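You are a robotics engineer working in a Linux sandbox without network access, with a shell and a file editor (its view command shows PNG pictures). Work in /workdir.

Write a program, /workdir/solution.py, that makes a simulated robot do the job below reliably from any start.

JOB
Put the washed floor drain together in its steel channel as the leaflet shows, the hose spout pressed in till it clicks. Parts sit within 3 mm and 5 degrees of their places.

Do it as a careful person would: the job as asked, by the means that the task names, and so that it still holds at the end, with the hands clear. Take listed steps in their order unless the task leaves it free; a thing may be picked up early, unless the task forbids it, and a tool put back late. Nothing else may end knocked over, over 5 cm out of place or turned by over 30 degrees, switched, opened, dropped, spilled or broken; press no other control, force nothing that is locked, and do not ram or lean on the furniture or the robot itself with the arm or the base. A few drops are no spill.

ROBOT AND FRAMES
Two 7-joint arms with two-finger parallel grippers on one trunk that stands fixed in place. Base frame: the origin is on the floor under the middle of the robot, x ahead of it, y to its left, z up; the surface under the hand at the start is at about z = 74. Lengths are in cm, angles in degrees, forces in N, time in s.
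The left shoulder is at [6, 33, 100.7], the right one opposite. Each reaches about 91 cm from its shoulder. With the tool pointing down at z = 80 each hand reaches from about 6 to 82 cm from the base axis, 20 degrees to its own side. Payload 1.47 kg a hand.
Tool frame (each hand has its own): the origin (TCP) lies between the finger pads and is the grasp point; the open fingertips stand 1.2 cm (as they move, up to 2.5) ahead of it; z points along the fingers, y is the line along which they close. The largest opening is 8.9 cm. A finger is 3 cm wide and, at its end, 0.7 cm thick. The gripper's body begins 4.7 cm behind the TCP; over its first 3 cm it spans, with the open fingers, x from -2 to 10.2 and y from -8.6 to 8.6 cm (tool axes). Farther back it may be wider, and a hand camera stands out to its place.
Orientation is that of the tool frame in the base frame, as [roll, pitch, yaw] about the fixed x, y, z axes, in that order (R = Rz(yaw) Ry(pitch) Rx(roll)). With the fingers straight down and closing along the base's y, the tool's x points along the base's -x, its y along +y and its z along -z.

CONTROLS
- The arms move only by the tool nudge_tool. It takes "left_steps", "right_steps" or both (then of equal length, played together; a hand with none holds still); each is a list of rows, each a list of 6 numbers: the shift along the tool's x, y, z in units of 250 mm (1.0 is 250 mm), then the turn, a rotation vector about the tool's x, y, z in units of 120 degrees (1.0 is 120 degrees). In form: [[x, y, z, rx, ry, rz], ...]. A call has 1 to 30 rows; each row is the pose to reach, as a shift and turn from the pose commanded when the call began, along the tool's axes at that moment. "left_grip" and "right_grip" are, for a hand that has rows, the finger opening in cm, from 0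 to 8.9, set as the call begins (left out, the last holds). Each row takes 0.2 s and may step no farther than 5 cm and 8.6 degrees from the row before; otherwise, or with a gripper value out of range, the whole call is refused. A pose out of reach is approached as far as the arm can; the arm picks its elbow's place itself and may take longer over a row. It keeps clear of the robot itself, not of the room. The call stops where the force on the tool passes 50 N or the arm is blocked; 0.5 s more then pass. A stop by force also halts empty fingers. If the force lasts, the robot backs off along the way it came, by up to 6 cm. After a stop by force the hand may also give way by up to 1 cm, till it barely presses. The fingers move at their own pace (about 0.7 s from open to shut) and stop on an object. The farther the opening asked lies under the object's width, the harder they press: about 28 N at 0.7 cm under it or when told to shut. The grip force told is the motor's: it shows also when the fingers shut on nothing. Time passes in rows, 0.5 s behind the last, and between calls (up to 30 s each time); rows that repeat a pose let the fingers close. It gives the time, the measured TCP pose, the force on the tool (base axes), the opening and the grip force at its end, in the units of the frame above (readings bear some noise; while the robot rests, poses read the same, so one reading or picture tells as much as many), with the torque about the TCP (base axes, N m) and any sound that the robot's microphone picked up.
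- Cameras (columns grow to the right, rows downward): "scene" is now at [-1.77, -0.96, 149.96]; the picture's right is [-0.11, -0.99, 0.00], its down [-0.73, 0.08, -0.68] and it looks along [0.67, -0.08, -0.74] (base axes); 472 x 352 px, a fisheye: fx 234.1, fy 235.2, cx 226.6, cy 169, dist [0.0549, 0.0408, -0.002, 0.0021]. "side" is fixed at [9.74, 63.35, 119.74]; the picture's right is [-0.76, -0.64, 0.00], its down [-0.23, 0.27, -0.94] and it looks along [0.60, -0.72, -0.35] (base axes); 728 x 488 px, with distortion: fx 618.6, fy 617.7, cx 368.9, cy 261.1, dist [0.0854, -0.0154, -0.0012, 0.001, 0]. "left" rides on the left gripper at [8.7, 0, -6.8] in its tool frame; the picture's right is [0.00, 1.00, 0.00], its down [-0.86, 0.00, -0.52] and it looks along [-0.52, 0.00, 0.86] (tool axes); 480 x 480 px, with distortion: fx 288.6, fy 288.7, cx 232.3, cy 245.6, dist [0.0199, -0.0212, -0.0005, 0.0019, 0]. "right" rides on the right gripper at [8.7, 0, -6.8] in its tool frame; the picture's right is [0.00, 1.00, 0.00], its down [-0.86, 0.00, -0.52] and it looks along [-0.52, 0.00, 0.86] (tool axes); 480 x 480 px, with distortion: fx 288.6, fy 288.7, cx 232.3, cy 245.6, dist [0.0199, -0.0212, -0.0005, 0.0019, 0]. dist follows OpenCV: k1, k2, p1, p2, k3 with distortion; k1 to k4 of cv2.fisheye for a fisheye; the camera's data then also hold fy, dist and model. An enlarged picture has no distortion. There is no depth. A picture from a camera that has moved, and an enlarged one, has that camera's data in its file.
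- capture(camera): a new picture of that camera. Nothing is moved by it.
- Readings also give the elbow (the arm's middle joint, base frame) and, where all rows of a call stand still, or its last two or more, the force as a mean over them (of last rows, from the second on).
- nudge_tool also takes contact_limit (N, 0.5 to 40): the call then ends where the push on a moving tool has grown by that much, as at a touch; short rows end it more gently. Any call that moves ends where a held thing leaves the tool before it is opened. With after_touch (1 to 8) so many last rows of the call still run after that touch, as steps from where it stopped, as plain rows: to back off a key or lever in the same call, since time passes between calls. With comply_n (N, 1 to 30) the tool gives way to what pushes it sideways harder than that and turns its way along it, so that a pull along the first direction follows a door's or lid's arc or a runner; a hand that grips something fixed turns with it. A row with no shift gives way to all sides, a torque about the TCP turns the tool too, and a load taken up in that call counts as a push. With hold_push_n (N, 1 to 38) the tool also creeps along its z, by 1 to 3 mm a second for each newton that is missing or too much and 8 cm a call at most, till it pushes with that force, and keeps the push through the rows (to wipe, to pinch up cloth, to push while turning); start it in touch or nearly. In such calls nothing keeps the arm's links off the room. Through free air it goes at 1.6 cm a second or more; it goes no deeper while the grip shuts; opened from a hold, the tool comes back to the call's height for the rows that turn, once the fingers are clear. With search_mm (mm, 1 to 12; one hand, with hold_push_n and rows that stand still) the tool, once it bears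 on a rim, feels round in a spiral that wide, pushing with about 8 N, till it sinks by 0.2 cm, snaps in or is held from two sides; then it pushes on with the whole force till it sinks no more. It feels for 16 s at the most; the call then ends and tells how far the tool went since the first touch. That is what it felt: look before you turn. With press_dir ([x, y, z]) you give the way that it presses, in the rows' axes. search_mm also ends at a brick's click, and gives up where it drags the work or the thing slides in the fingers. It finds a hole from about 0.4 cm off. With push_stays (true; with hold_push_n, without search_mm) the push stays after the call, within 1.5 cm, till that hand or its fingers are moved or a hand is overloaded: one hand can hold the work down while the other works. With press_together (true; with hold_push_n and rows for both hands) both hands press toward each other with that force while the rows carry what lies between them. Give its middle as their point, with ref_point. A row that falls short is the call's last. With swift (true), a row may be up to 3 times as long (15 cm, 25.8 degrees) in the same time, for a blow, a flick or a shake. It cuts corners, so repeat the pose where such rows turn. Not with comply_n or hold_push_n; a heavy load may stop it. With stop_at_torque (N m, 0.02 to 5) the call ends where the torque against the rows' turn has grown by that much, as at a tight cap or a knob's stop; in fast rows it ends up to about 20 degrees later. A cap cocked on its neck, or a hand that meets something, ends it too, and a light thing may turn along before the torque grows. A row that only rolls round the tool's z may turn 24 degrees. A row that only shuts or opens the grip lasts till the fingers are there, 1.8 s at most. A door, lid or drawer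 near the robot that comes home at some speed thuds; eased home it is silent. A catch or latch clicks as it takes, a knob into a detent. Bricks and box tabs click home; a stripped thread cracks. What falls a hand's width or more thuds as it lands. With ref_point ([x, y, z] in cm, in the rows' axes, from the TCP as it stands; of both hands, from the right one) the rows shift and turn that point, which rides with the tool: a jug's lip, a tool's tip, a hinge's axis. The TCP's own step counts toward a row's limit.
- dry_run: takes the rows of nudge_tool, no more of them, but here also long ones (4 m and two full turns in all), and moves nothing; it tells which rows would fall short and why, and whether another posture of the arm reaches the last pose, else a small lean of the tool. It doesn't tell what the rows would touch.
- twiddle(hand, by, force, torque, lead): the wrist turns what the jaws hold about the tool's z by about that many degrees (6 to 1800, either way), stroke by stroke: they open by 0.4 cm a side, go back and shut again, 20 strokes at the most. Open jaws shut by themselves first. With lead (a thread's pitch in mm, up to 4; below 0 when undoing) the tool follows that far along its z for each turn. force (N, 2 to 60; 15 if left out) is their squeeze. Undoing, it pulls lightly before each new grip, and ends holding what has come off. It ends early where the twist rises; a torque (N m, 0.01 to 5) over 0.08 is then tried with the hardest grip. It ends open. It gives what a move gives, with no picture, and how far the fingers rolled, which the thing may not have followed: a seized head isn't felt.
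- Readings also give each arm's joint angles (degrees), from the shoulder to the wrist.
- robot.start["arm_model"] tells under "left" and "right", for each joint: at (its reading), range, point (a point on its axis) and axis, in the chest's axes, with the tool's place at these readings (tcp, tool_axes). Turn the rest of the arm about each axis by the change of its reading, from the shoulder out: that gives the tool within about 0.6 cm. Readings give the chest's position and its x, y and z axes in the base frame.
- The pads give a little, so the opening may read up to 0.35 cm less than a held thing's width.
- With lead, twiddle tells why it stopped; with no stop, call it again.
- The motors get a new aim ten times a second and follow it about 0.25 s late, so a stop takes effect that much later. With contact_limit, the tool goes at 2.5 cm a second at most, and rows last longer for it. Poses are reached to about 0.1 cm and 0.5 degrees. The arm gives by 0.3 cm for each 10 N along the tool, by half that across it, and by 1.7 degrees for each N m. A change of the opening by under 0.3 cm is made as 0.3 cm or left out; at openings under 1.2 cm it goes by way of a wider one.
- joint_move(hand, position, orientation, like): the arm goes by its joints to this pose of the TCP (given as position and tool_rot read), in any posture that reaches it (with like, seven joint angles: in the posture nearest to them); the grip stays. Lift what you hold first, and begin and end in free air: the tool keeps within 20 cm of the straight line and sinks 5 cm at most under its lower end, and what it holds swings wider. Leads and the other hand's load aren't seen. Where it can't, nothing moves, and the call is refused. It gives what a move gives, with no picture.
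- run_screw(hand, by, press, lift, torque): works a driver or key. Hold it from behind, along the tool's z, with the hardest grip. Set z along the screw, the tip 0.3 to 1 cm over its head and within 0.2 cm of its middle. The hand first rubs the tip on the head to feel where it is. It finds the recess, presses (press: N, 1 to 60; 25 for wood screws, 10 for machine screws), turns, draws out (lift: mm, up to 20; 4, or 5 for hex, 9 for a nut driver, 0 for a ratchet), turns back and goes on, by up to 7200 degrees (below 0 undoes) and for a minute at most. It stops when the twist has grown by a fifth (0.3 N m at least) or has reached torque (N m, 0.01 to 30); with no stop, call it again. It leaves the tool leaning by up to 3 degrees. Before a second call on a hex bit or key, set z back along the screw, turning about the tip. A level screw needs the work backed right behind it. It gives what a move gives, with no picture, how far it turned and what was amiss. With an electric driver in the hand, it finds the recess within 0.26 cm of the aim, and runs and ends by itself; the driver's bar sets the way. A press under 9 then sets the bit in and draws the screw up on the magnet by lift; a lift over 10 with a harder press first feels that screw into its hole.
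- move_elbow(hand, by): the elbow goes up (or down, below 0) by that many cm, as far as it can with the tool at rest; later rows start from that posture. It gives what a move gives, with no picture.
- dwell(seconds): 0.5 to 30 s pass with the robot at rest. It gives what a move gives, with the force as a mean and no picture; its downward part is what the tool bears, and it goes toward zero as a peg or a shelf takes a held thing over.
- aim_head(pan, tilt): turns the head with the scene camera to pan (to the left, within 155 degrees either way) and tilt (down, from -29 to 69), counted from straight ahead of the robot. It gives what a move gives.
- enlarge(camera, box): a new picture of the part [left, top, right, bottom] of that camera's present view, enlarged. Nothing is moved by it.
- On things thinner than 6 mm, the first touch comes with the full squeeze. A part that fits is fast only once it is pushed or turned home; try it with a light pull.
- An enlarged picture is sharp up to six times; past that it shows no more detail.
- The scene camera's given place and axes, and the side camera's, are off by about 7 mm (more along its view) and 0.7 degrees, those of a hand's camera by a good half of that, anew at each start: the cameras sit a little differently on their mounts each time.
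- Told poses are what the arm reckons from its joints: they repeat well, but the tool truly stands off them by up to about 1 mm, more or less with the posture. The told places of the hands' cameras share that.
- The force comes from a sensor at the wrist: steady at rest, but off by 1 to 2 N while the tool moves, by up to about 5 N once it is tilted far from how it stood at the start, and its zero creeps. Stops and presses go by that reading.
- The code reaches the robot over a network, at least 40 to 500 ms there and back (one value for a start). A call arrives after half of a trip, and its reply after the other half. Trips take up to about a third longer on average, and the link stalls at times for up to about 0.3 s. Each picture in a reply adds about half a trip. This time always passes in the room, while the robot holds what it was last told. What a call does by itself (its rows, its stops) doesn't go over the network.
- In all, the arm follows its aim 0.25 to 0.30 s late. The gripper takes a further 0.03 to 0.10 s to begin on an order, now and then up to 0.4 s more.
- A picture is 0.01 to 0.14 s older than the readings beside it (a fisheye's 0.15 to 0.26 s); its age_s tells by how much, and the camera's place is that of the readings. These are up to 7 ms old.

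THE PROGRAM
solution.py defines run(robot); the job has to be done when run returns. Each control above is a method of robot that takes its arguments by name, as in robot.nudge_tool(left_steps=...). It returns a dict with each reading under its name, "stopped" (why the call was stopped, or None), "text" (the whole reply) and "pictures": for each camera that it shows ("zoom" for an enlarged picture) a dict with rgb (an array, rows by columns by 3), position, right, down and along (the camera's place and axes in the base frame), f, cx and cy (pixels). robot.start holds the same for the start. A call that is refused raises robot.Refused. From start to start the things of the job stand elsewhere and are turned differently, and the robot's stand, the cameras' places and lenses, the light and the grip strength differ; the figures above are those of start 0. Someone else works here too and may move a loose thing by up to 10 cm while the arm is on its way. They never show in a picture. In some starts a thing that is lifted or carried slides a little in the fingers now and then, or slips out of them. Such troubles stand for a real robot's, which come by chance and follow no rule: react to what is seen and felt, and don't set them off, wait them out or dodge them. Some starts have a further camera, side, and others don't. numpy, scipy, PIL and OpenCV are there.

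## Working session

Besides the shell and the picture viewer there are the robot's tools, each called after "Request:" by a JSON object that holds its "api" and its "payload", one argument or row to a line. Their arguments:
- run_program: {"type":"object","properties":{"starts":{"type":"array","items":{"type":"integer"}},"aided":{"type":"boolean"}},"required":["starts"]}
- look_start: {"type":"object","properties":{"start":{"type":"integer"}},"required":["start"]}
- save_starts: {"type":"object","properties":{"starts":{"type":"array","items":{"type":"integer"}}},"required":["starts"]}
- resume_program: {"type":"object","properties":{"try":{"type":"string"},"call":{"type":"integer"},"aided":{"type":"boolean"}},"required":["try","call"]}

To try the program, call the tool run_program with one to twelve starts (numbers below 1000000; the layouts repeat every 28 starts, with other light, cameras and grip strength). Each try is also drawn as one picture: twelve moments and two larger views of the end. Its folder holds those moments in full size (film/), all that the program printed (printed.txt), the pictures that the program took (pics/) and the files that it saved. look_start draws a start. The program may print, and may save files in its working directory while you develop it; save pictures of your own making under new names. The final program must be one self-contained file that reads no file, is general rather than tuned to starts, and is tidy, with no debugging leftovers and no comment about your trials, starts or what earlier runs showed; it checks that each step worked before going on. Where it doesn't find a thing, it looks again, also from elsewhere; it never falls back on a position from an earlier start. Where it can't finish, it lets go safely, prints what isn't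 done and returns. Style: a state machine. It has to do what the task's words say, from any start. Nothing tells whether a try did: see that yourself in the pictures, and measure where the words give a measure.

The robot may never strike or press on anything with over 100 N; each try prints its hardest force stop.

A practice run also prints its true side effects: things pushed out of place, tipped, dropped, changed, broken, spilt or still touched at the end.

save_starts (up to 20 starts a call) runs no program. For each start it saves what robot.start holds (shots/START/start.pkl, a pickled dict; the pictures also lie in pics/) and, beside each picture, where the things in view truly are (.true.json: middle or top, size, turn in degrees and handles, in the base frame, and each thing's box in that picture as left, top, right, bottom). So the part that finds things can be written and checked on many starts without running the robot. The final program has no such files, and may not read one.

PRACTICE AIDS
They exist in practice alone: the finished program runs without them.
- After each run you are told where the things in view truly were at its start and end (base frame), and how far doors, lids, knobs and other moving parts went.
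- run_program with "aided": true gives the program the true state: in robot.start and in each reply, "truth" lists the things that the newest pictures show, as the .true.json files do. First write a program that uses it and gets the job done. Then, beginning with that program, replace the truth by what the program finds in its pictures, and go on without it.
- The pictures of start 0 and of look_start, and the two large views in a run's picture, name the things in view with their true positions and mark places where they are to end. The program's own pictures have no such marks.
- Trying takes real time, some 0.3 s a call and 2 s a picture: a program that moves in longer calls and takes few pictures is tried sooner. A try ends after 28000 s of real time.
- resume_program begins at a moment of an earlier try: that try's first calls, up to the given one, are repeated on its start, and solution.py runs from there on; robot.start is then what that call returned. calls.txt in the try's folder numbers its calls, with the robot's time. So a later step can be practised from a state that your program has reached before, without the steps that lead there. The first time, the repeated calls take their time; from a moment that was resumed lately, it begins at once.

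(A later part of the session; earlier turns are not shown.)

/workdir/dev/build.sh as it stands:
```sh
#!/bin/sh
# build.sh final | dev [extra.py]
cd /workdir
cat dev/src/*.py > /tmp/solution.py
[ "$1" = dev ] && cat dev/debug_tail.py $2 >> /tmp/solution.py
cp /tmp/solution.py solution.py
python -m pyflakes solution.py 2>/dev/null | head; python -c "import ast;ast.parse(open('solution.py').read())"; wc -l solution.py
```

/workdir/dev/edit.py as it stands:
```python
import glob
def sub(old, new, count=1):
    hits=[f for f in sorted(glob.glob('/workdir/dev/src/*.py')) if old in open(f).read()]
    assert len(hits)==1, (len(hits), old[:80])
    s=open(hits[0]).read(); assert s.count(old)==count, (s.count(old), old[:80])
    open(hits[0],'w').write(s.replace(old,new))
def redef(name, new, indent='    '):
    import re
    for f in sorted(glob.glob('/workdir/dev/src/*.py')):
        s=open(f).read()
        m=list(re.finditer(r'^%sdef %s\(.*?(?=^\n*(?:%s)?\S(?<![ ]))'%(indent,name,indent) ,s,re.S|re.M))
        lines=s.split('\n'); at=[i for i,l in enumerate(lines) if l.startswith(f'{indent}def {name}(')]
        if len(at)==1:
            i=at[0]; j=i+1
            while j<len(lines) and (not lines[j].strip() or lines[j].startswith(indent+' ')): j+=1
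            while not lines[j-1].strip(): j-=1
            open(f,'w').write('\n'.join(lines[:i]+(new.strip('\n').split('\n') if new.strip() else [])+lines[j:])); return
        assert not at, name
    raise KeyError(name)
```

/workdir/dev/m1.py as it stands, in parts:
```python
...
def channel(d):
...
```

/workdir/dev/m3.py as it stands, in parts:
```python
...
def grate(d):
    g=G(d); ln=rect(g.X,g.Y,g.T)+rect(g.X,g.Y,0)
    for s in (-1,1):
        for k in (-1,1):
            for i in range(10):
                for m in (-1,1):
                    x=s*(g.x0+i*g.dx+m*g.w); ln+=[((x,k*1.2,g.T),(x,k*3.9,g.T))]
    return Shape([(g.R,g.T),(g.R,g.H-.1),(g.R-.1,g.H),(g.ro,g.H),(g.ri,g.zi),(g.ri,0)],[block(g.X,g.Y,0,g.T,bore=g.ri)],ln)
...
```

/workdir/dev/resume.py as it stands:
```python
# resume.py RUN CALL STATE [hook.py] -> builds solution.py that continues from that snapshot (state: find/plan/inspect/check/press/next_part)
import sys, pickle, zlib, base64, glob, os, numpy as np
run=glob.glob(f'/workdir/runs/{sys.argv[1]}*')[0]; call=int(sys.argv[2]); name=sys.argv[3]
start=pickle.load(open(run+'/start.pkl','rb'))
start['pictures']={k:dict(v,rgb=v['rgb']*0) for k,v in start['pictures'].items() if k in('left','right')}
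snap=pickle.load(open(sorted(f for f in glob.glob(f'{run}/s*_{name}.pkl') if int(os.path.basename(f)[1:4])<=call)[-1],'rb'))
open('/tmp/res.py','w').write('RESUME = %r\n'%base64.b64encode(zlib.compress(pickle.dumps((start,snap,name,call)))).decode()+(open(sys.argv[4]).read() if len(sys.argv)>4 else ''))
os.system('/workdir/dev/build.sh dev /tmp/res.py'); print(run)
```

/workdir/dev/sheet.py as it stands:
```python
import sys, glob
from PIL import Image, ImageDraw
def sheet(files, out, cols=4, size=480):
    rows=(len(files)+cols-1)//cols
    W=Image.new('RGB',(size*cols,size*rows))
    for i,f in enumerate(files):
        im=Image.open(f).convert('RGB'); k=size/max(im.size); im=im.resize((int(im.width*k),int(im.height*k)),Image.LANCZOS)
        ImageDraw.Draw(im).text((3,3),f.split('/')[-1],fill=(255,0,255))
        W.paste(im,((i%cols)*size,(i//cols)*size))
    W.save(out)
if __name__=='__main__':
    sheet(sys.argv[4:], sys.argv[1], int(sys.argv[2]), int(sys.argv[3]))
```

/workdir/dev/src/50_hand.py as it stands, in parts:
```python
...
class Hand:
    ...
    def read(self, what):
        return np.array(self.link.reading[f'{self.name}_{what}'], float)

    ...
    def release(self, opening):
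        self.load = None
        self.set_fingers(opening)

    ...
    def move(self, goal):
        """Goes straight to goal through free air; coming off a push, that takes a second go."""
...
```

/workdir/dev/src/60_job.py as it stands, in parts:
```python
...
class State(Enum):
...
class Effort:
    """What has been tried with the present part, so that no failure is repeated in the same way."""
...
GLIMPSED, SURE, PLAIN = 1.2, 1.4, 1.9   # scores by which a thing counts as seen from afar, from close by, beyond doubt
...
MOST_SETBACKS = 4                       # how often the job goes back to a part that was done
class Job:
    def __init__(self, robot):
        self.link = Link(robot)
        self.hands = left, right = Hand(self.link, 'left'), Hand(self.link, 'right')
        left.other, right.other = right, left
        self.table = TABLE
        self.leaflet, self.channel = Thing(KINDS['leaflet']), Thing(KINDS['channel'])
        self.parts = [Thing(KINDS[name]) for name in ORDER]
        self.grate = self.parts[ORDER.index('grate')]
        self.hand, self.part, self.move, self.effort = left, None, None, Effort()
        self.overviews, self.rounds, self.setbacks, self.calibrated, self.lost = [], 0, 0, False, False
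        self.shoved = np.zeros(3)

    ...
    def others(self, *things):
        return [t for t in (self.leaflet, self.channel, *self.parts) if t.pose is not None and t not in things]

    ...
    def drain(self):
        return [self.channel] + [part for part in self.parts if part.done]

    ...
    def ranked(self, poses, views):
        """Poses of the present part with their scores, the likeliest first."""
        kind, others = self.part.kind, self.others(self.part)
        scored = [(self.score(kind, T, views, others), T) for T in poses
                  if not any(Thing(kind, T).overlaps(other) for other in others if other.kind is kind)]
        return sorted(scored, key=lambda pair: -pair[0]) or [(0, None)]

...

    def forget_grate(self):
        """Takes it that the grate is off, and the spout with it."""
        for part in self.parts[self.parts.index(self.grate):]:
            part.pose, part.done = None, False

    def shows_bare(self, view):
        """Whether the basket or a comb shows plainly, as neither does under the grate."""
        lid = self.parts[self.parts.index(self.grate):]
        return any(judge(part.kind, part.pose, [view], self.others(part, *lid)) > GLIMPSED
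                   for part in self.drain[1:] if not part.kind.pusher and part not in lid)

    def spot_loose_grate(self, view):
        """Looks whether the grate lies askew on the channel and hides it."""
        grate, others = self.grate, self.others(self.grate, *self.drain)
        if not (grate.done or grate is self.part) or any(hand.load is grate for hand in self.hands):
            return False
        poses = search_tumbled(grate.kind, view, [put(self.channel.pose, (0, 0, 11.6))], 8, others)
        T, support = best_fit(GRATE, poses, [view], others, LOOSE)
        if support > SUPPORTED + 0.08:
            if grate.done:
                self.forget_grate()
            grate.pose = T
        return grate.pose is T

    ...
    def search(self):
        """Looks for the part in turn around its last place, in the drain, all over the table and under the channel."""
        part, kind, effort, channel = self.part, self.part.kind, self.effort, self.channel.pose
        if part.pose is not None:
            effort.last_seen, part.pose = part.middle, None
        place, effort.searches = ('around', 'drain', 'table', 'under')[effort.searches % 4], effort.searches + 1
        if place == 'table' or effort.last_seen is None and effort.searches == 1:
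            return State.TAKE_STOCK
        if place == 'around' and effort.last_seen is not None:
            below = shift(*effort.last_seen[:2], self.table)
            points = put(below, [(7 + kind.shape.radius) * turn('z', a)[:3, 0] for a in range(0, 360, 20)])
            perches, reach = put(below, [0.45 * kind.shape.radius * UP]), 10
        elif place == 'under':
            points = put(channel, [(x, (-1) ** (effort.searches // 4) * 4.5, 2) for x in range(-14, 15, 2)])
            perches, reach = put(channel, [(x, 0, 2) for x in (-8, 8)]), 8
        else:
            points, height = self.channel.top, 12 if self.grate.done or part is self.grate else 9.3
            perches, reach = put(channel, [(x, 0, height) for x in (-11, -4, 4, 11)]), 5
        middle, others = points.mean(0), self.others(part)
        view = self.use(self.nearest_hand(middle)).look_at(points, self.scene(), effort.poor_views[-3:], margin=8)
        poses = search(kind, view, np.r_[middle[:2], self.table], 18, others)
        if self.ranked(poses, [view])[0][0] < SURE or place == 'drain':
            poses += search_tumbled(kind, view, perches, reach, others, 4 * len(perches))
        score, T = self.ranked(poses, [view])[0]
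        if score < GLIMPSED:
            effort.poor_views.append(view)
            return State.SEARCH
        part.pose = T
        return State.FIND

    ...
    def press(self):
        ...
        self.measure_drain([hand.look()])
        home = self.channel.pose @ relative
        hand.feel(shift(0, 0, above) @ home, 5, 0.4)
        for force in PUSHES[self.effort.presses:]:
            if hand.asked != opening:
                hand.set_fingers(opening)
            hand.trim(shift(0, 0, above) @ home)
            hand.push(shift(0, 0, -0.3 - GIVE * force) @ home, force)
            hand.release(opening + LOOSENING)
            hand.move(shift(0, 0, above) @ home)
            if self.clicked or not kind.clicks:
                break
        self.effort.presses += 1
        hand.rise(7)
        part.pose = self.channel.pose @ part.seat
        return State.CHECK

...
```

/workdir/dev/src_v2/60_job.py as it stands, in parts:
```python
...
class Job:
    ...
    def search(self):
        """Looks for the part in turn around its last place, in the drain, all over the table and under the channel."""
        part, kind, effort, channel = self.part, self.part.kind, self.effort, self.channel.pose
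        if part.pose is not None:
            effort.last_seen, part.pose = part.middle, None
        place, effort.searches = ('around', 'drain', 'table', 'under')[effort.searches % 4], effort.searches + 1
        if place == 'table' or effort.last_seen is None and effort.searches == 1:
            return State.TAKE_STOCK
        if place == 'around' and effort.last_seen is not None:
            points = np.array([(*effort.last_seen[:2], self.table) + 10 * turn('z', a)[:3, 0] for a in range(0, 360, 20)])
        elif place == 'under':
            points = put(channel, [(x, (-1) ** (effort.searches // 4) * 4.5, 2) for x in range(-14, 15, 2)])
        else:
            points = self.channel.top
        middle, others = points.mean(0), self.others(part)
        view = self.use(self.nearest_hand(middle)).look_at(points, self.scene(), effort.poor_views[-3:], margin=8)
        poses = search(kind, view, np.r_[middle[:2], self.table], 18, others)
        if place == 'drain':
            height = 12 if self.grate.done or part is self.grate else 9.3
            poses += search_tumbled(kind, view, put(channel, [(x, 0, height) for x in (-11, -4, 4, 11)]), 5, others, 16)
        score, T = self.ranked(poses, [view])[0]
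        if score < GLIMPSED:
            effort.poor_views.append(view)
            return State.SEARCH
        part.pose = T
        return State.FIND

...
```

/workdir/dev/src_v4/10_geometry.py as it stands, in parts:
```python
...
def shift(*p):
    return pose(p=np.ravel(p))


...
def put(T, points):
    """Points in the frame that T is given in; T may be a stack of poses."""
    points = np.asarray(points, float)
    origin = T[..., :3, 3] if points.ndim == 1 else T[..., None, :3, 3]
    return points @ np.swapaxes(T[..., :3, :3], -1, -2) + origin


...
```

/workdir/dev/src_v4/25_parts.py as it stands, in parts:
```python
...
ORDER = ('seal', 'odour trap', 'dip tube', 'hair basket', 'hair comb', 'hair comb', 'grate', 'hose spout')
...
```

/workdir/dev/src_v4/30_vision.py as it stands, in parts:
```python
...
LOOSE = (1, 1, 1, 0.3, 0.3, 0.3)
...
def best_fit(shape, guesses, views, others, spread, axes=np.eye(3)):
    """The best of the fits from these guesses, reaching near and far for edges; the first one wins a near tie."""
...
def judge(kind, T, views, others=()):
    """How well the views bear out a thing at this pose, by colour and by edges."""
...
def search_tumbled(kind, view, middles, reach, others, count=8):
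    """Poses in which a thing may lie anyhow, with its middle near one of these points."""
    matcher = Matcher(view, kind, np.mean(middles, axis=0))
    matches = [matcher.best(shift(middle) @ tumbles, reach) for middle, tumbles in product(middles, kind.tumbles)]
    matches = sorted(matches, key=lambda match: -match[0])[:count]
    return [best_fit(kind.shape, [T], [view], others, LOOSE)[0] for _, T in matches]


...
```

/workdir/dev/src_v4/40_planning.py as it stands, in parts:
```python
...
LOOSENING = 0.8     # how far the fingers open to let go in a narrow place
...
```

Request:
{"api": "resume_program", "payload": {
  "try": "041_start47",
  "call": 545
}}

```text
start 47: the program ran to its end; ended at 1414 s after 134 calls; force stops 0; side effects: none; picture: runs/043_start47/film.png
truly, at the start (base frame, cm): drain channel middle [66.5, -10.3, 79.3], turned 122.0 degrees; drain seal middle [89.0, 8.9, 75.2], turned -95.0 degrees; odour trap middle [53.1, 34.4, 76.7], turned -66.0 degrees; dip tube middle [73.0, 10.1, 76.4], turned -79.0 degrees; hair basket middle [70.4, 23.2, 75.4], turned 112.0 degrees; hair comb middle [67.1, -32.5, 75.1], turned 71.0 degrees; hair comb middle [59.2, -48.0, 75.1], turned 32.0 degrees; drain grate middle [90.2, -44.2, 75.0], turned -151.0 degrees; hose spout middle [69.5, -44.7, 75.8], turned -34.0 degrees
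truly, at the end (base frame, cm): drain channel middle [71.5, -10.8, 79.3], turned 123.0 degrees; hair basket middle [71.6, -10.8, 82.5], turned 135.0 degrees; hair comb middle [76.3, -18.1, 82.6], turned 123.0 degrees; hair comb middle [66.8, -3.3, 82.6], turned 123.0 degrees; drain grate middle [63.2, -2.4, 85.7], turned -118.0 degrees; hose spout middle [63.2, -2.4, 88.4], turned 23.0 degrees
RECOVER: the channel does not show
RECOVER: the channel does not show
RECOVER: the channel does not show
RECOVER: the channel does not show
RECOVER: the channel does not show
RECOVER: the channel does not show
RECOVER: the channel does not show
RECOVER: the channel does not show
RECOVER: the channel does not show
RECOVER: the channel does not show
^^^^^^^^^
SystemError: dev abort: the channel does not show

real 259 s, calls 679, pictures 44
```

```bash
cd /workdir && grep -v "^  c" runs/043_start47/log.txt | cut -c1-200 | head -30; python dev/sheet.py /tmp/s.png 3 420 runs/043_start47/v00[0-5].jpg
```

```text
RECOVER hose spout real 53 call 545
    v0 J2.25 0.22 0.26 0.36 J1.42 J0.76 J1.35 0.23 
    v1 0.21 0.20 0.35 J1.14 J0.85 J1.47 0.35 
    v2 0.25 0.19 0.32 J1.13 J0.93 J1.32 0.32 
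  TROUBLE the channel does not show
    v3 0.20 0.35 J0.95 J1.20 0.35 
RECOVER hose spout real 71 call 556
    v4 0.25 0.20 0.35 J1.40 J0.82 J1.28 0.24 
    v5 0.16 0.21 0.38 J1.01 J0.79 J1.45 0.38 
    v6 0.24 0.25 0.36 J0.88 J0.89 J1.35 0.36 
  TROUBLE the channel does not show
    v7 0.29 0.34 J1.17 J1.22 0.34 
RECOVER hose spout real 90 call 569
    v8 0.20 0.25 0.40 J1.15 J1.05 J1.49 0.40 
    v9 0.24 0.36 J1.21 J1.07 0.24 
    v10 0.23 0.23 0.35 J0.89 J0.89 J1.35 0.35 
  TROUBLE the channel does not show
    v11 0.25 0.30 J0.94 J1.05 0.30 
RECOVER hose spout real 107 call 580
    v12 0.24 0.21 0.35 J1.37 J0.79 J1.20 0.25 
    v13 0.16 0.22 0.38 J1.01 J0.80 J1.43 0.38 
    v14 0.24 0.24 0.35 J0.90 J0.89 J1.36 0.35 
  TROUBLE the channel does not show
    v15 0.28 0.33 J1.17 J1.21 0.33 
RECOVER hose spout real 128 call 594
    v16 0.19 0.23 0.39 J1.13 J1.00 J1.50 0.40 
    v17 0.24 0.35 J1.21 J1.05 0.24 
    v18 0.24 0.24 0.36 J0.91 J0.90 J1.35 0.35 
  TROUBLE the channel does not show
    v19 0.20 0.07 0.29 J0.86 J0.48 J1.02 0.29 
```

View /tmp/s.png

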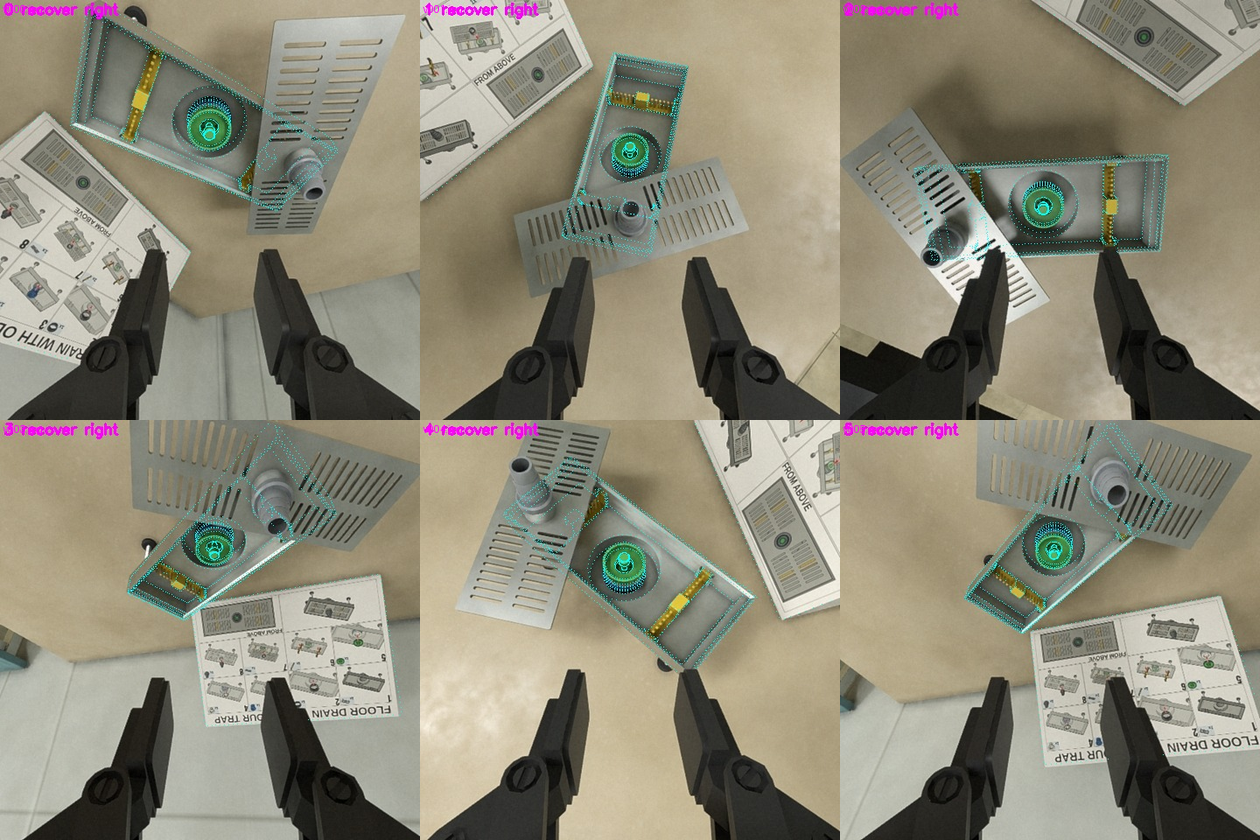

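```bash
cd /workdir && cat > /tmp/e.py <<'E'
exec(open('/workdir/dev/edit.py').read())
sub("""        self.grate = self.parts[ORDER.index('grate')]
""","""        self.lid = self.grate, _ = self.parts[-2:]
""")
redef('forget_grate','''
    def forget_lid(self):
        """Takes it that the grate is off, and the spout with it."""
        for part in self.lid:
            part.pose, part.done = None, False
''')
sub('self.forget_grate()','self.forget_lid()',2)
redef('shows_bare','''
    def shows_bare(self, view):
        """Whether the basket or a comb shows plainly, as neither does under the grate."""
        return any(judge(part.kind, part.pose, [view], self.others(part, *self.lid)) > GLIMPSED
                   for part in self.drain[1:] if not part.kind.pusher and part not in self.lid)
''')
sub("""        if not (grate.done or grate is self.part) or any(hand.load is grate for hand in self.hands):
            return False
        poses = search_tumbled(grate.kind, view, [put(self.channel.pose, (0, 0, 11.6))], 8, others)
""","""        if self.part not in self.lid or any(hand.load is grate for hand in self.hands):
            return False
        poses = search_tumbled(grate.kind, view, put(self.channel.pose, [(x, 0, 11.6) for x in (-7, 7)]), 8, others)
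""")
sub("hand.release(opening + LOOSENING)\n            hand.move(shift(0, 0, above)","hand.release(max(opening, hand.width) + LOOSENING)\n            hand.move(shift(0, 0, above)")
E
python /tmp/e.py && python dev/resume.py 041_start47 545 recover
```

```text
2276 solution.py
/workdir/runs/041_start47
```

Request:
{"api": "resume_program", "payload": {
  "try": "041_start47",
  "call": 545
}}

```text
start 47: the program ran to its end; ended at 1465 s after 118 calls; force stops 0; side effects: none; picture: runs/044_start47/film.png
truly, at the start (base frame, cm): drain channel middle [66.5, -10.3, 79.3], turned 122.0 degrees; drain seal middle [89.0, 8.9, 75.2], turned -95.0 degrees; odour trap middle [53.1, 34.4, 76.7], turned -66.0 degrees; dip tube middle [73.0, 10.1, 76.4], turned -79.0 degrees; hair basket middle [70.4, 23.2, 75.4], turned 112.0 degrees; hair comb middle [67.1, -32.5, 75.1], turned 71.0 degrees; hair comb middle [59.2, -48.0, 75.1], turned 32.0 degrees; drain grate middle [90.2, -44.2, 75.0], turned -151.0 degrees; hose spout middle [69.5, -44.7, 75.8], turned -34.0 degrees
truly, at the end (base frame, cm): drain channel middle [71.6, -10.8, 79.3], turned 123.0 degrees; drain seal middle [71.6, -10.7, 78.9], turned -142.0 degrees; odour trap middle [71.6, -10.7, 78.4], turned 17.0 degrees; dip tube middle [71.6, -10.8, 79.4], turned 174.0 degrees; hair basket middle [71.6, -10.8, 82.5], turned 135.0 degrees; hair comb middle [76.3, -18.1, 82.6], turned 123.0 degrees; hair comb middle [66.8, -3.3, 82.6], turned 123.0 degrees; drain grate middle [53.7, 0.2, 78.1], turned -109.0 degrees; hose spout middle [51.7, 0.9, 76.6], turned 96.0 degrees
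      ^^^^^^^^^^^^^^^^^^^^^^^^^^^^^^
SystemError: dev abort

real 324 s, calls 663, pictures 33
```

```bash
cd /workdir && cut -c1-190 runs/044_start47/log.txt | head -60; python dev/sheet.py /tmp/s.png 4 330 runs/044_start47/v00*.jpg runs/044_start47/v01[01].jpg
```

```text
RECOVER hose spout real 0 call 545
  c546 nudge r n4 t1135 [ 68.94 -15.68 108.24] F [ 0.1 -0.1  0.5] w 4.07 0.2 q [ 21  30 -15  61  19  81 127] 
    v0 0.55 0.29 0.27 0.29 0.25 0.23 0.31 0.24 0.55 0.27 0.46 J0.83 J1.42 0.46 
  c548 nudge r n9 t1145 [ 62.49  -6.8  101.15] F [-0.5  0.6 -0.5] w 4.07 0.1 q [ 44  31 -15  72 -16  79 111] 
  c549 nudge r n8 t1147 [ 58.95   1.03 100.95] F [-0.2  0.1  0.2] w 4.07 0.2 q [ 58  31 -14  79 -39  76 102] 
    v1 0.26 0.48 J0.86 J1.46 0.48 0.49 
FIND hose spout real 17 call 550
NEXT_PART hose spout real 17 call 550
REVIEW grate real 17 call 550
  c551 nudge r n2 t1150 [ 59.06   1.1  101.08] F [-0.1  0.1  0.1] w 4.07 0.0 q [ 58  31 -14  78 -39  76 102] 
    v2 0.26 0.48 J0.86 J1.44 0.48 
  c553 nudge r n9 t1153 [ 64.64  -8.45 102.25] F [-0.1 -0.1  0.2] w 4.07 0.0 q [ 38  31 -15  68  -7  78 116] 
  c554 nudge r n8 t1155 [ 68.95 -15.85 108.15] F [-0.5 -0.3  0.3] w 4.07 0.1 q [ 20  30 -14  62  19  80 126] 
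    v3 0.26 0.46 J0.80 J1.46 0.46 0.50 0.57 0.31 0.59 
FIND grate real 24 call 555
NEXT_PART grate real 24 call 555
FIND hair comb real 24 call 555
  c556 nudge r n7 t1159 [67.94 -3.05 98.49] F [ 0.  -0.1  0.6] w 4.07 0.0 q [ 24  43  -6  54  18  78 107] 
    v4 0.24 0.35 0.23 0.27 0.25 0.47 J1.21 J0.79 J0.74 J0.92 J0.42 J0.70 
  c558 nudge r n8 t1164 [61.96 -4.6  94.33] F [-0.1 -0.1  0.1] w 4.07 0.0 q [ 47  30 -16  86 -20  63 103] 
  c559 nudge r n7 t1166 [57.21 -1.1  94.19] F [-0.3 -0.3  0.1] w 4.07 0.0 q [ 60  21 -18 105 -49  52 105] 
    v5 0.15 0.22 0.25 0.18 J0.53 J0.49 J1.11 J0.41 
SEARCH hair comb real 34 call 560
  c561 nudge r n10 t1170 [54.91  2.05 93.13] F [ 0.   0.  -0.1] w 4.07 0.0 q [ 54  22  -8 102 -46  55  40] 
  c562 nudge r n10 t1173 [52.16  5.24 92.15] F [-0.4  0.1  0.1] w 4.07 0.1 q [ 49  23   2 100 -43  59 -23] 
  c563 nudge r n10 t1175 [49.62  7.52 91.53] F [-0.3 -0.2  0.1] w 4.07 0.0 q [ 44  25  11  98 -40  61 -76] 
    v6 0.00 0.00 0.22 0.29 J0.00 J0.00 J0.49 J0.60 
SEARCH hair comb real 43 call 564
  c565 nudge r n10 t1182 [ 58.94 -12.33  92.24] F [-0.1 -0.3  0.4] w 4.07 0.1 q [ 12  24   6  93   9  67 -91] 
  c566 nudge r n9 t1184 [ 67.12 -28.31 101.04] F [-0.4 -0.1  0.9] w 4.07 0.1 q [ -14   23    5   90   46   70 -102] 
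    v7 0.39 0.31 0.36 0.35 0.52 0.51 0.28 0.25 J1.43 J1.38 J1.65 J1.66 J1.33 J1.03 
FIND hair comb real 57 call 567
  c568 nudge r n9 t1196 [69.04 -6.49 99.6 ] F [0.  0.  0.4] w 4.07 0.0 q [ 18  37   2  63  12  71 -59] 
    v8 0.47 0.51 0.26 0.25 0.24 0.19 J1.15 J1.42 J0.93 J0.84 J0.76 J0.55 
  c570 nudge r n8 t1201 [67.74 -3.88 98.87] F [-0.2 -0.2  0.2] w 4.07 0.0 q [ 29  36  -1  65  -9  69 -84] 
  c571 nudge r n8 t1203 [ 67.22  -0.34 100.38] F [-0.5 -0.1  0.1] w 4.07 0.0 q [  37   35   -1   69  -29   65 -104] 
    v9 0.40 0.41 0.28 0.21 J0.83 J0.95 J0.45 J0.34 
SEARCH hair comb real 71 call 572
TAKE_STOCK hair comb real 71 call 572
  c573 nudge r n13 t1207 [ 64.83 -21.52 107.31] F [-0.1 -0.4  0.3] w 8.86 0.0 q [ 20   6  -8 100  -3  52 -66] 
  c574 nudge r n13 t1210 [ 56.02 -38.   111.01] F [-0.4  0.   0.5] w 8.86 0.1 q [ 10 -21 -17 128   8  38 -22] 
    v10  
  c576 nudge r n11 t1213 [ 29.85 -49.92 108.13] F [-0.3 -0.3  0.2] w 8.86 0.1 q [-11 -51 -20 140  -9  76 -24] 
  c577 move_ r n0 t1214 [ 29.94 -49.88 108.12] F [-0.3  0.   0.3] w 8.86 0.1 q [-35 -47  -5 140   6  75 -40] 
  c578 nudge l n11 t1218 [ 56.08  38.21 110.71] F [ 1.2 -1.   1. ] w 8.89 0.0 q [-30 -20  18 126  28  42 -37] 
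    v11 J0.98 J0.97 J0.57 J0.61 0.14 0.12 0.11 0.16 0.15 J0.61 J0.64 J0.64 J0.87 J0.68 
  c580 nudge l n8 t1226 [ 44.16  24.18 111.64] F [ 0.9 -0.7  0.8] w 8.89 0.0 q [-31 -33  33 120  18  76  -3] 
  c581 move_ l n0 t1227 [ 44.21  24.22 111.62] F [ 0.9 -0.9  0.8] w 8.89 0.0 q [  1 -26  10 121   2  73  10] 
    v12  
  c583 nudge l n11 t1230 [ 30.05  50.06 107.69] F [ 1.1 -0.8  0.8] w 8.89 0.1 q [-11 -51 -20 140  -9  75 -25] 
  c584 move_ l n0 t1232 [ 30.15  50.05 107.67] F [ 0.9 -0.8  0.8] w 8.89 0.1 q [-35 -46  -5 140   6  75 -40] 
  c585 nudge r n11 t1234 [ 44.07 -23.97 111.97] F [-0.2 -0.4  0.2] w 8.86 0.0 q [-26 -31  30 119  15  76   0] 
  c586 move_ r n0 t1235 [ 44.06 -24.   111.96] F [0.1 0.1 0.4] w 8.86 0.2 q [-16 -28  23 120  10  75   5] 
    v13 0.23 0.16 0.41 0.17 0.34 0.27 J0.66 J0.43 J0.92 J0.74 J1.00 J0.47 J0.88 J0.89 
FIND hair comb real 104 call 587
  c588 nudge r n12 t1248 [ 30.09 -50.08 107.93] F [-0.3 -0.1  0.2] w 8.86 0.1 q [-25 -48 -12 140   0  74 -34] 
  c589 move_ r n0 t1249 [ 30.13 -50.06 107.95] F [-0.5  0.   0. ] w 8.86 0.0 q [-42 -46  -1 140  10  76 -45] 
  c590 nudge l n8 t1251 [25.23 50.61 90.27] F [ 1.  -0.9  0.2] w 8.89 0.0 q [-39 -27   3 152  -8  67 -32] 
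    v14 0.20 0.18 0.14 0.15 0.15 0.08 J0.83 J0.67 J0.61 J0.44 J0.39 J0.17 
SEARCH hair comb real 115 call 591
```

View /tmp/s.png

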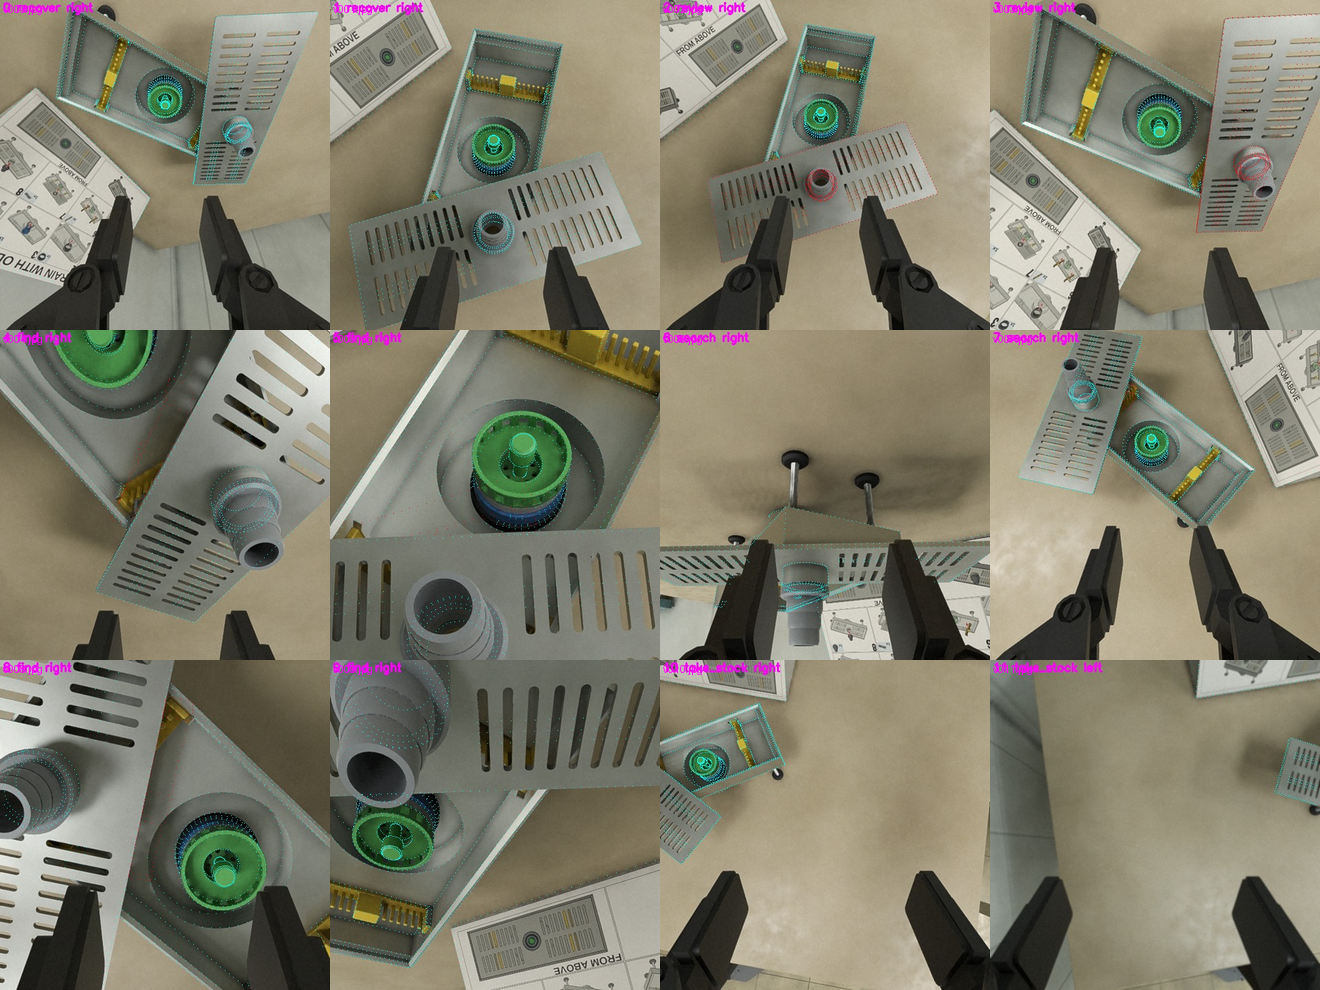

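```bash
cd /workdir && cat > /tmp/e.py <<'E'
exec(open('/workdir/dev/edit.py').read())
redef('next_part','''
    def next_part(self):
        waiting = [part for part in self.parts if not part.done]
        if not waiting:
            return State.PUSH_BACK
        going_back = self.part is not None and not self.part.done
        self.setbacks += going_back
        if self.setbacks > MOST_SETBACKS:
            return State.FINISH
        self.part, self.effort = waiting[0], Effort(self.link.clicks)
        return State.REVIEW if self.part is self.grate and not going_back and self.setbacks < 3 else State.FIND
''')
E
python /tmp/e.py && python dev/resume.py 041_start47 545 recover
```

```text
2277 solution.py
/workdir/runs/041_start47
```

Request:
{"api": "resume_program", "payload": {
  "try": "041_start47",
  "call": 545
}}

```text
start 47: the program ran to its end; ended at 1515 s after 161 calls; force stops 0; side effects: none; picture: runs/045_start47/film.png
truly, at the start (base frame, cm): drain channel middle [66.5, -10.3, 79.3], turned 122.0 degrees; drain seal middle [89.0, 8.9, 75.2], turned -95.0 degrees; odour trap middle [53.1, 34.4, 76.7], turned -66.0 degrees; dip tube middle [73.0, 10.1, 76.4], turned -79.0 degrees; hair basket middle [70.4, 23.2, 75.4], turned 112.0 degrees; hair comb middle [67.1, -32.5, 75.1], turned 71.0 degrees; hair comb middle [59.2, -48.0, 75.1], turned 32.0 degrees; drain grate middle [90.2, -44.2, 75.0], turned -151.0 degrees; hose spout middle [69.5, -44.7, 75.8], turned -34.0 degrees
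truly, at the end (base frame, cm): drain channel middle [71.5, -10.8, 79.3], turned 123.0 degrees; drain seal middle [71.6, -10.7, 78.9], turned -142.0 degrees; odour trap middle [71.5, -10.7, 78.4], turned 17.0 degrees; dip tube middle [71.6, -10.8, 79.4], turned 174.0 degrees; hair basket middle [71.6, -10.8, 82.5], turned 135.0 degrees; hair comb middle [76.3, -18.1, 82.6], turned 123.0 degrees; hair comb middle [66.8, -3.3, 82.6], turned 123.0 degrees; drain grate middle [71.5, -10.8, 85.0], turned -57.0 degrees; hose spout middle [71.5, -10.8, 87.7], turned 83.0 degrees; floor drain leaflet middle [103.5, -1.2, 87.3], turned -90.0 degrees
The grate sits within 0.8 mm and 0.5 degrees of its place.
      ^^^^^^^^^^^^^^^^^^^^^^^^^^^^^^
SystemError: dev abort

real 339 s, calls 706, pictures 45
```

```bash
cd /workdir && grep -v "^  c" runs/045_start47/log.txt | cut -c1-190 | sed -n 8,80p; python dev/sheet.py /tmp/s.png 4 330 runs/045_start47/v01[6-9].jpg runs/045_start47/v02[0-7].jpg
```

```text
    v3 0.50 0.50 0.41 0.23 J1.47 J1.47 J1.42 J0.63 
PLAN grate real 28 call 555
  -> PICK right cost 0.64 grip [ 0.07 -0.26  3.32] lean 8 w 4
PICK grate real 30 call 555
    v4 0.43 
    v5 0.37 
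    v6 0.39 
INSPECT grate real 46 call 566
  -> SEAT right cost 0.37 grip [-0.05  0.26  3.34] lean 8 w 4
    v7 0.40 0.40 
SEAT grate real 53 call 567
    v8 0.40 J1.42 0.40 
    v9 0.27 0.23 0.47 J0.76 J0.83 J1.45 0.47 0.45 
    v10 0.44 
    v11 0.45 
    v12 0.49 0.25 
CHECK grate real 101 call 587
    v13  
    v14 0.55 0.54 
NEXT_PART grate real 108 call 593
FIND hose spout real 108 call 593
SEARCH hose spout real 108 call 593
TAKE_STOCK hose spout real 108 call 593
    v15  
    v16 J0.75 J0.60 0.13 0.11 0.10 0.30 0.14 0.14 J0.59 J0.59 J0.63 J0.86 J0.84 J0.72 
    v17  
    v18 0.23 0.17 0.41 0.19 0.26 0.33 J0.33 J0.43 J0.52 J0.71 J0.96 J0.51 J0.79 J0.90 
FIND hose spout real 138 call 608
SEARCH hose spout real 138 call 608
    v19 J1.12 J1.10 J1.38 J1.04 J1.42 J1.39 J1.20 J0.99 J1.42 J1.16 J1.12 J1.18 J1.11 J0.95 
FIND hose spout real 149 call 610
    v20 0.14 0.34 0.26 0.22 0.15 0.29 J0.95 J1.21 J1.13 J0.86 J0.83 J1.09 
    v21 0.20 0.15 0.18 0.16 J0.70 J0.78 J0.71 J0.77 
SEARCH hose spout real 161 call 617
TAKE_STOCK hose spout real 161 call 617
    v22  
    v23 0.25 0.17 0.14 J0.81 J1.00 J0.61 J0.87 J0.87 J0.91 J0.64 J0.48 J0.98 J0.76 J0.70 
    v24  
    v25 0.23 J0.53 J0.57 J0.66 J0.53 J0.38 J0.48 J0.33 J0.52 J0.63 J0.82 J1.11 J1.12 J1.04 
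FIND hose spout real 200 call 637
SEARCH hose spout real 200 call 637
    v26 0.00 0.00 0.00 0.00 0.00 0.00 J0.00 J0.00 J0.00 J0.00 J0.00 J0.00 J0.00 J0.00 
SEARCH hose spout real 211 call 640
    v27 0.00 0.00 0.00 0.00 J0.00 J0.00 J0.00 J0.00 
SEARCH hose spout real 217 call 644
    v28 J1.07 J1.15 J0.94 J1.12 J1.05 J1.09 J1.01 J0.95 J1.32 J1.21 J0.93 J1.12 J1.33 J1.19 
FIND hose spout real 227 call 648
    v29 0.35 0.37 0.30 0.16 0.13 0.24 J1.26 J1.26 J1.18 J1.00 J0.94 J0.80 
    v30 0.18 0.25 0.20 0.14 J0.85 J0.76 J0.72 J0.79 
SEARCH hose spout real 240 call 655
TAKE_STOCK hose spout real 240 call 655
    v31  
    v32 0.73 0.15 0.12 0.12 0.12 0.15 J0.65 J0.64 J0.56 J0.56 J0.43 
    v33  
    v34 0.26 0.16 0.15 0.18 0.14 0.15 J0.83 J0.84 J0.73 J0.69 J0.82 J0.96 J0.86 J0.88 
FIND hose spout real 267 call 674
SEARCH hose spout real 267 call 674
    v35 0.00 0.00 0.00 0.00 0.15 0.00 J0.00 J0.00 J0.00 J0.00 J0.00 J0.00 J0.84 J0.00 
SEARCH hose spout real 275 call 677
    v36 0.28 J0.64 0.00 0.00 0.00 0.47 J0.64 J0.00 J0.00 J0.00 J0.00 
SEARCH hose spout real 282 call 680
    v37 J0.98 J1.34 J0.93 J1.02 J1.26 J1.08 J0.97 J1.06 J1.01 J1.02 J1.03 J1.08 J1.13 J0.93 
FIND hose spout real 292 call 684
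    v38 0.18 0.34 0.31 0.17 0.15 0.31 J1.01 J1.21 J1.02 J0.96 J0.87 J1.05 
    v39 0.22 0.23 0.17 0.17 J0.85 J0.88 J0.93 J0.94 
SEARCH hose spout real 301 call 689
TAKE_STOCK hose spout real 301 call 689
    v40  
    v41 J0.67 J0.58 0.14 0.09 0.10 0.30 0.30 0.13 J0.61 J0.59 J0.63 J0.81 J0.85 J0.71 
    v42  
    v43 0.24 0.17 0.40 0.20 0.34 0.35 J0.33 J0.43 J0.53 J0.73 J0.98 J0.52 J0.76 J0.88 
FIND hose spout real 330 call 703
SEARCH hose spout real 330 call 703
```

View /tmp/s.png

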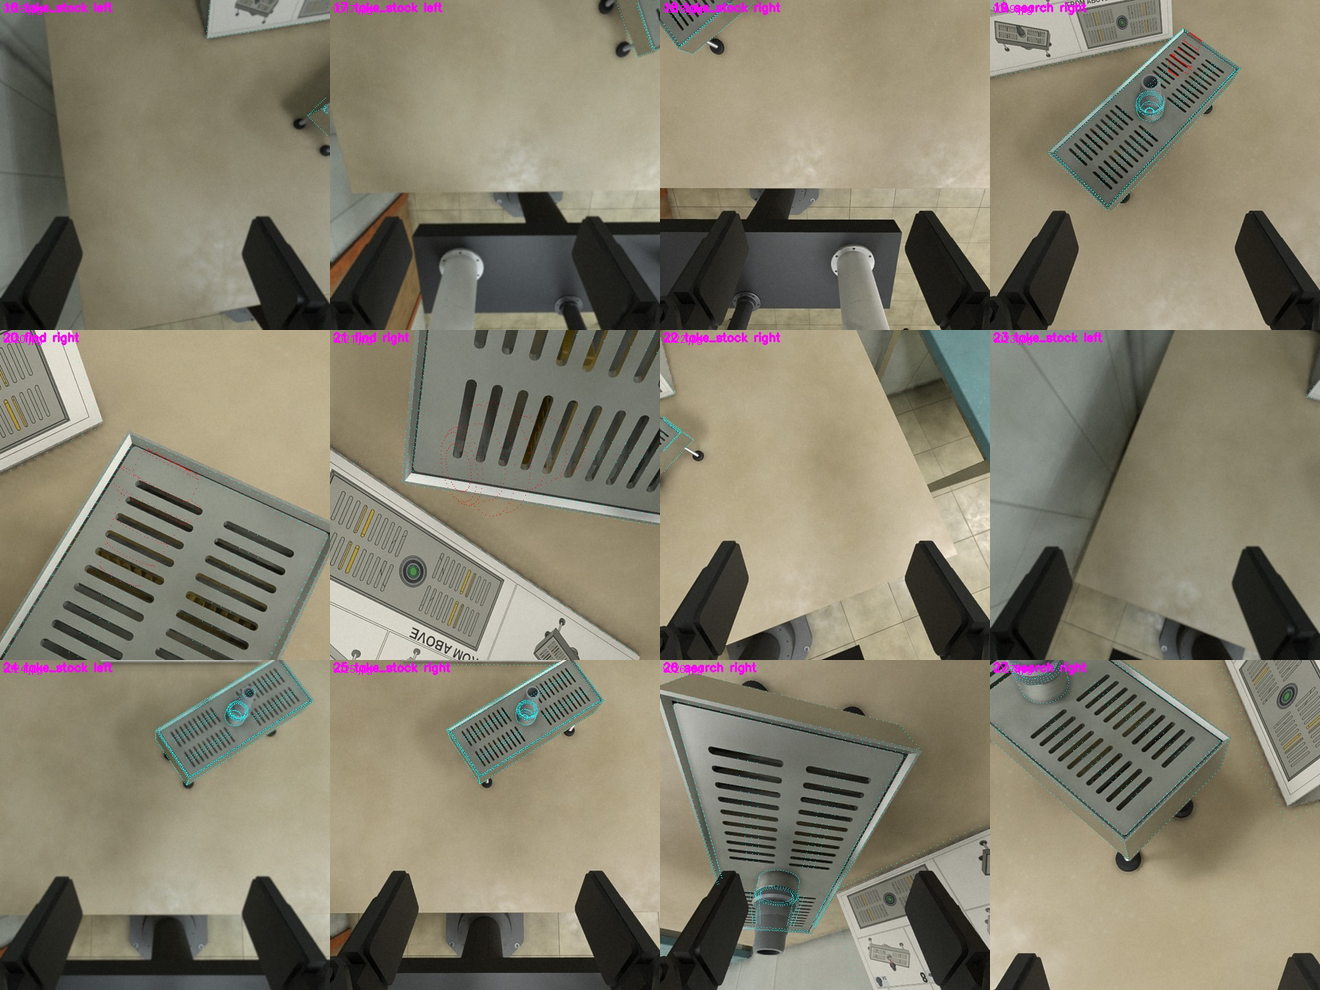

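```bash
cd /workdir && cat > /tmp/e.py <<'E'
exec(open('/workdir/dev/edit.py').read())
sub("""        if self.ranked(poses, [view])[0][0] < SURE or place == 'drain':
""","""        if place == 'drain':
            poses += [best_fit(kind.shape, [channel @ seat], [view], others, LOOSE)[0] for seat in kind.seats]
        if place == 'drain' or self.ranked(poses, [view])[0][0] < SURE:
""")
E
python /tmp/e.py && python dev/resume.py 041_start47 545 recover
```

```text
2279 solution.py
/workdir/runs/041_start47
```

Request:
{"api": "resume_program", "payload": {
  "try": "041_start47",
  "call": 545
}}

```text
start 47: the program ran to its end; ended at 1514 s after 158 calls; force stops 0; side effects: none; picture: runs/046_start47/film.png
truly, at the start (base frame, cm): drain channel middle [66.5, -10.3, 79.3], turned 122.0 degrees; drain seal middle [89.0, 8.9, 75.2], turned -95.0 degrees; odour trap middle [53.1, 34.4, 76.7], turned -66.0 degrees; dip tube middle [73.0, 10.1, 76.4], turned -79.0 degrees; hair basket middle [70.4, 23.2, 75.4], turned 112.0 degrees; hair comb middle [67.1, -32.5, 75.1], turned 71.0 degrees; hair comb middle [59.2, -48.0, 75.1], turned 32.0 degrees; drain grate middle [90.2, -44.2, 75.0], turned -151.0 degrees; hose spout middle [69.5, -44.7, 75.8], turned -34.0 degrees
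truly, at the end (base frame, cm): drain channel middle [71.5, -10.8, 79.3], turned 123.0 degrees; dip tube middle [71.6, -10.8, 79.4], turned 174.0 degrees; hair basket middle [71.6, -10.8, 82.5], turned 135.0 degrees; hair comb middle [76.3, -18.1, 82.6], turned 123.0 degrees; hair comb middle [66.8, -3.3, 82.6], turned 123.0 degrees; drain grate middle [71.6, -10.8, 85.0], turned -57.0 degrees; hose spout middle [71.6, -10.8, 87.7], turned 83.0 degrees; floor drain leaflet middle [103.5, -1.2, 87.3], turned -90.0 degrees
The grate sits within 1.2 mm and 1.0 degrees of its place.
      ^^^^^^^^^^^^^^^^^^^^^^^^^^^^^^
SystemError: dev abort

real 344 s, calls 703, pictures 45
```

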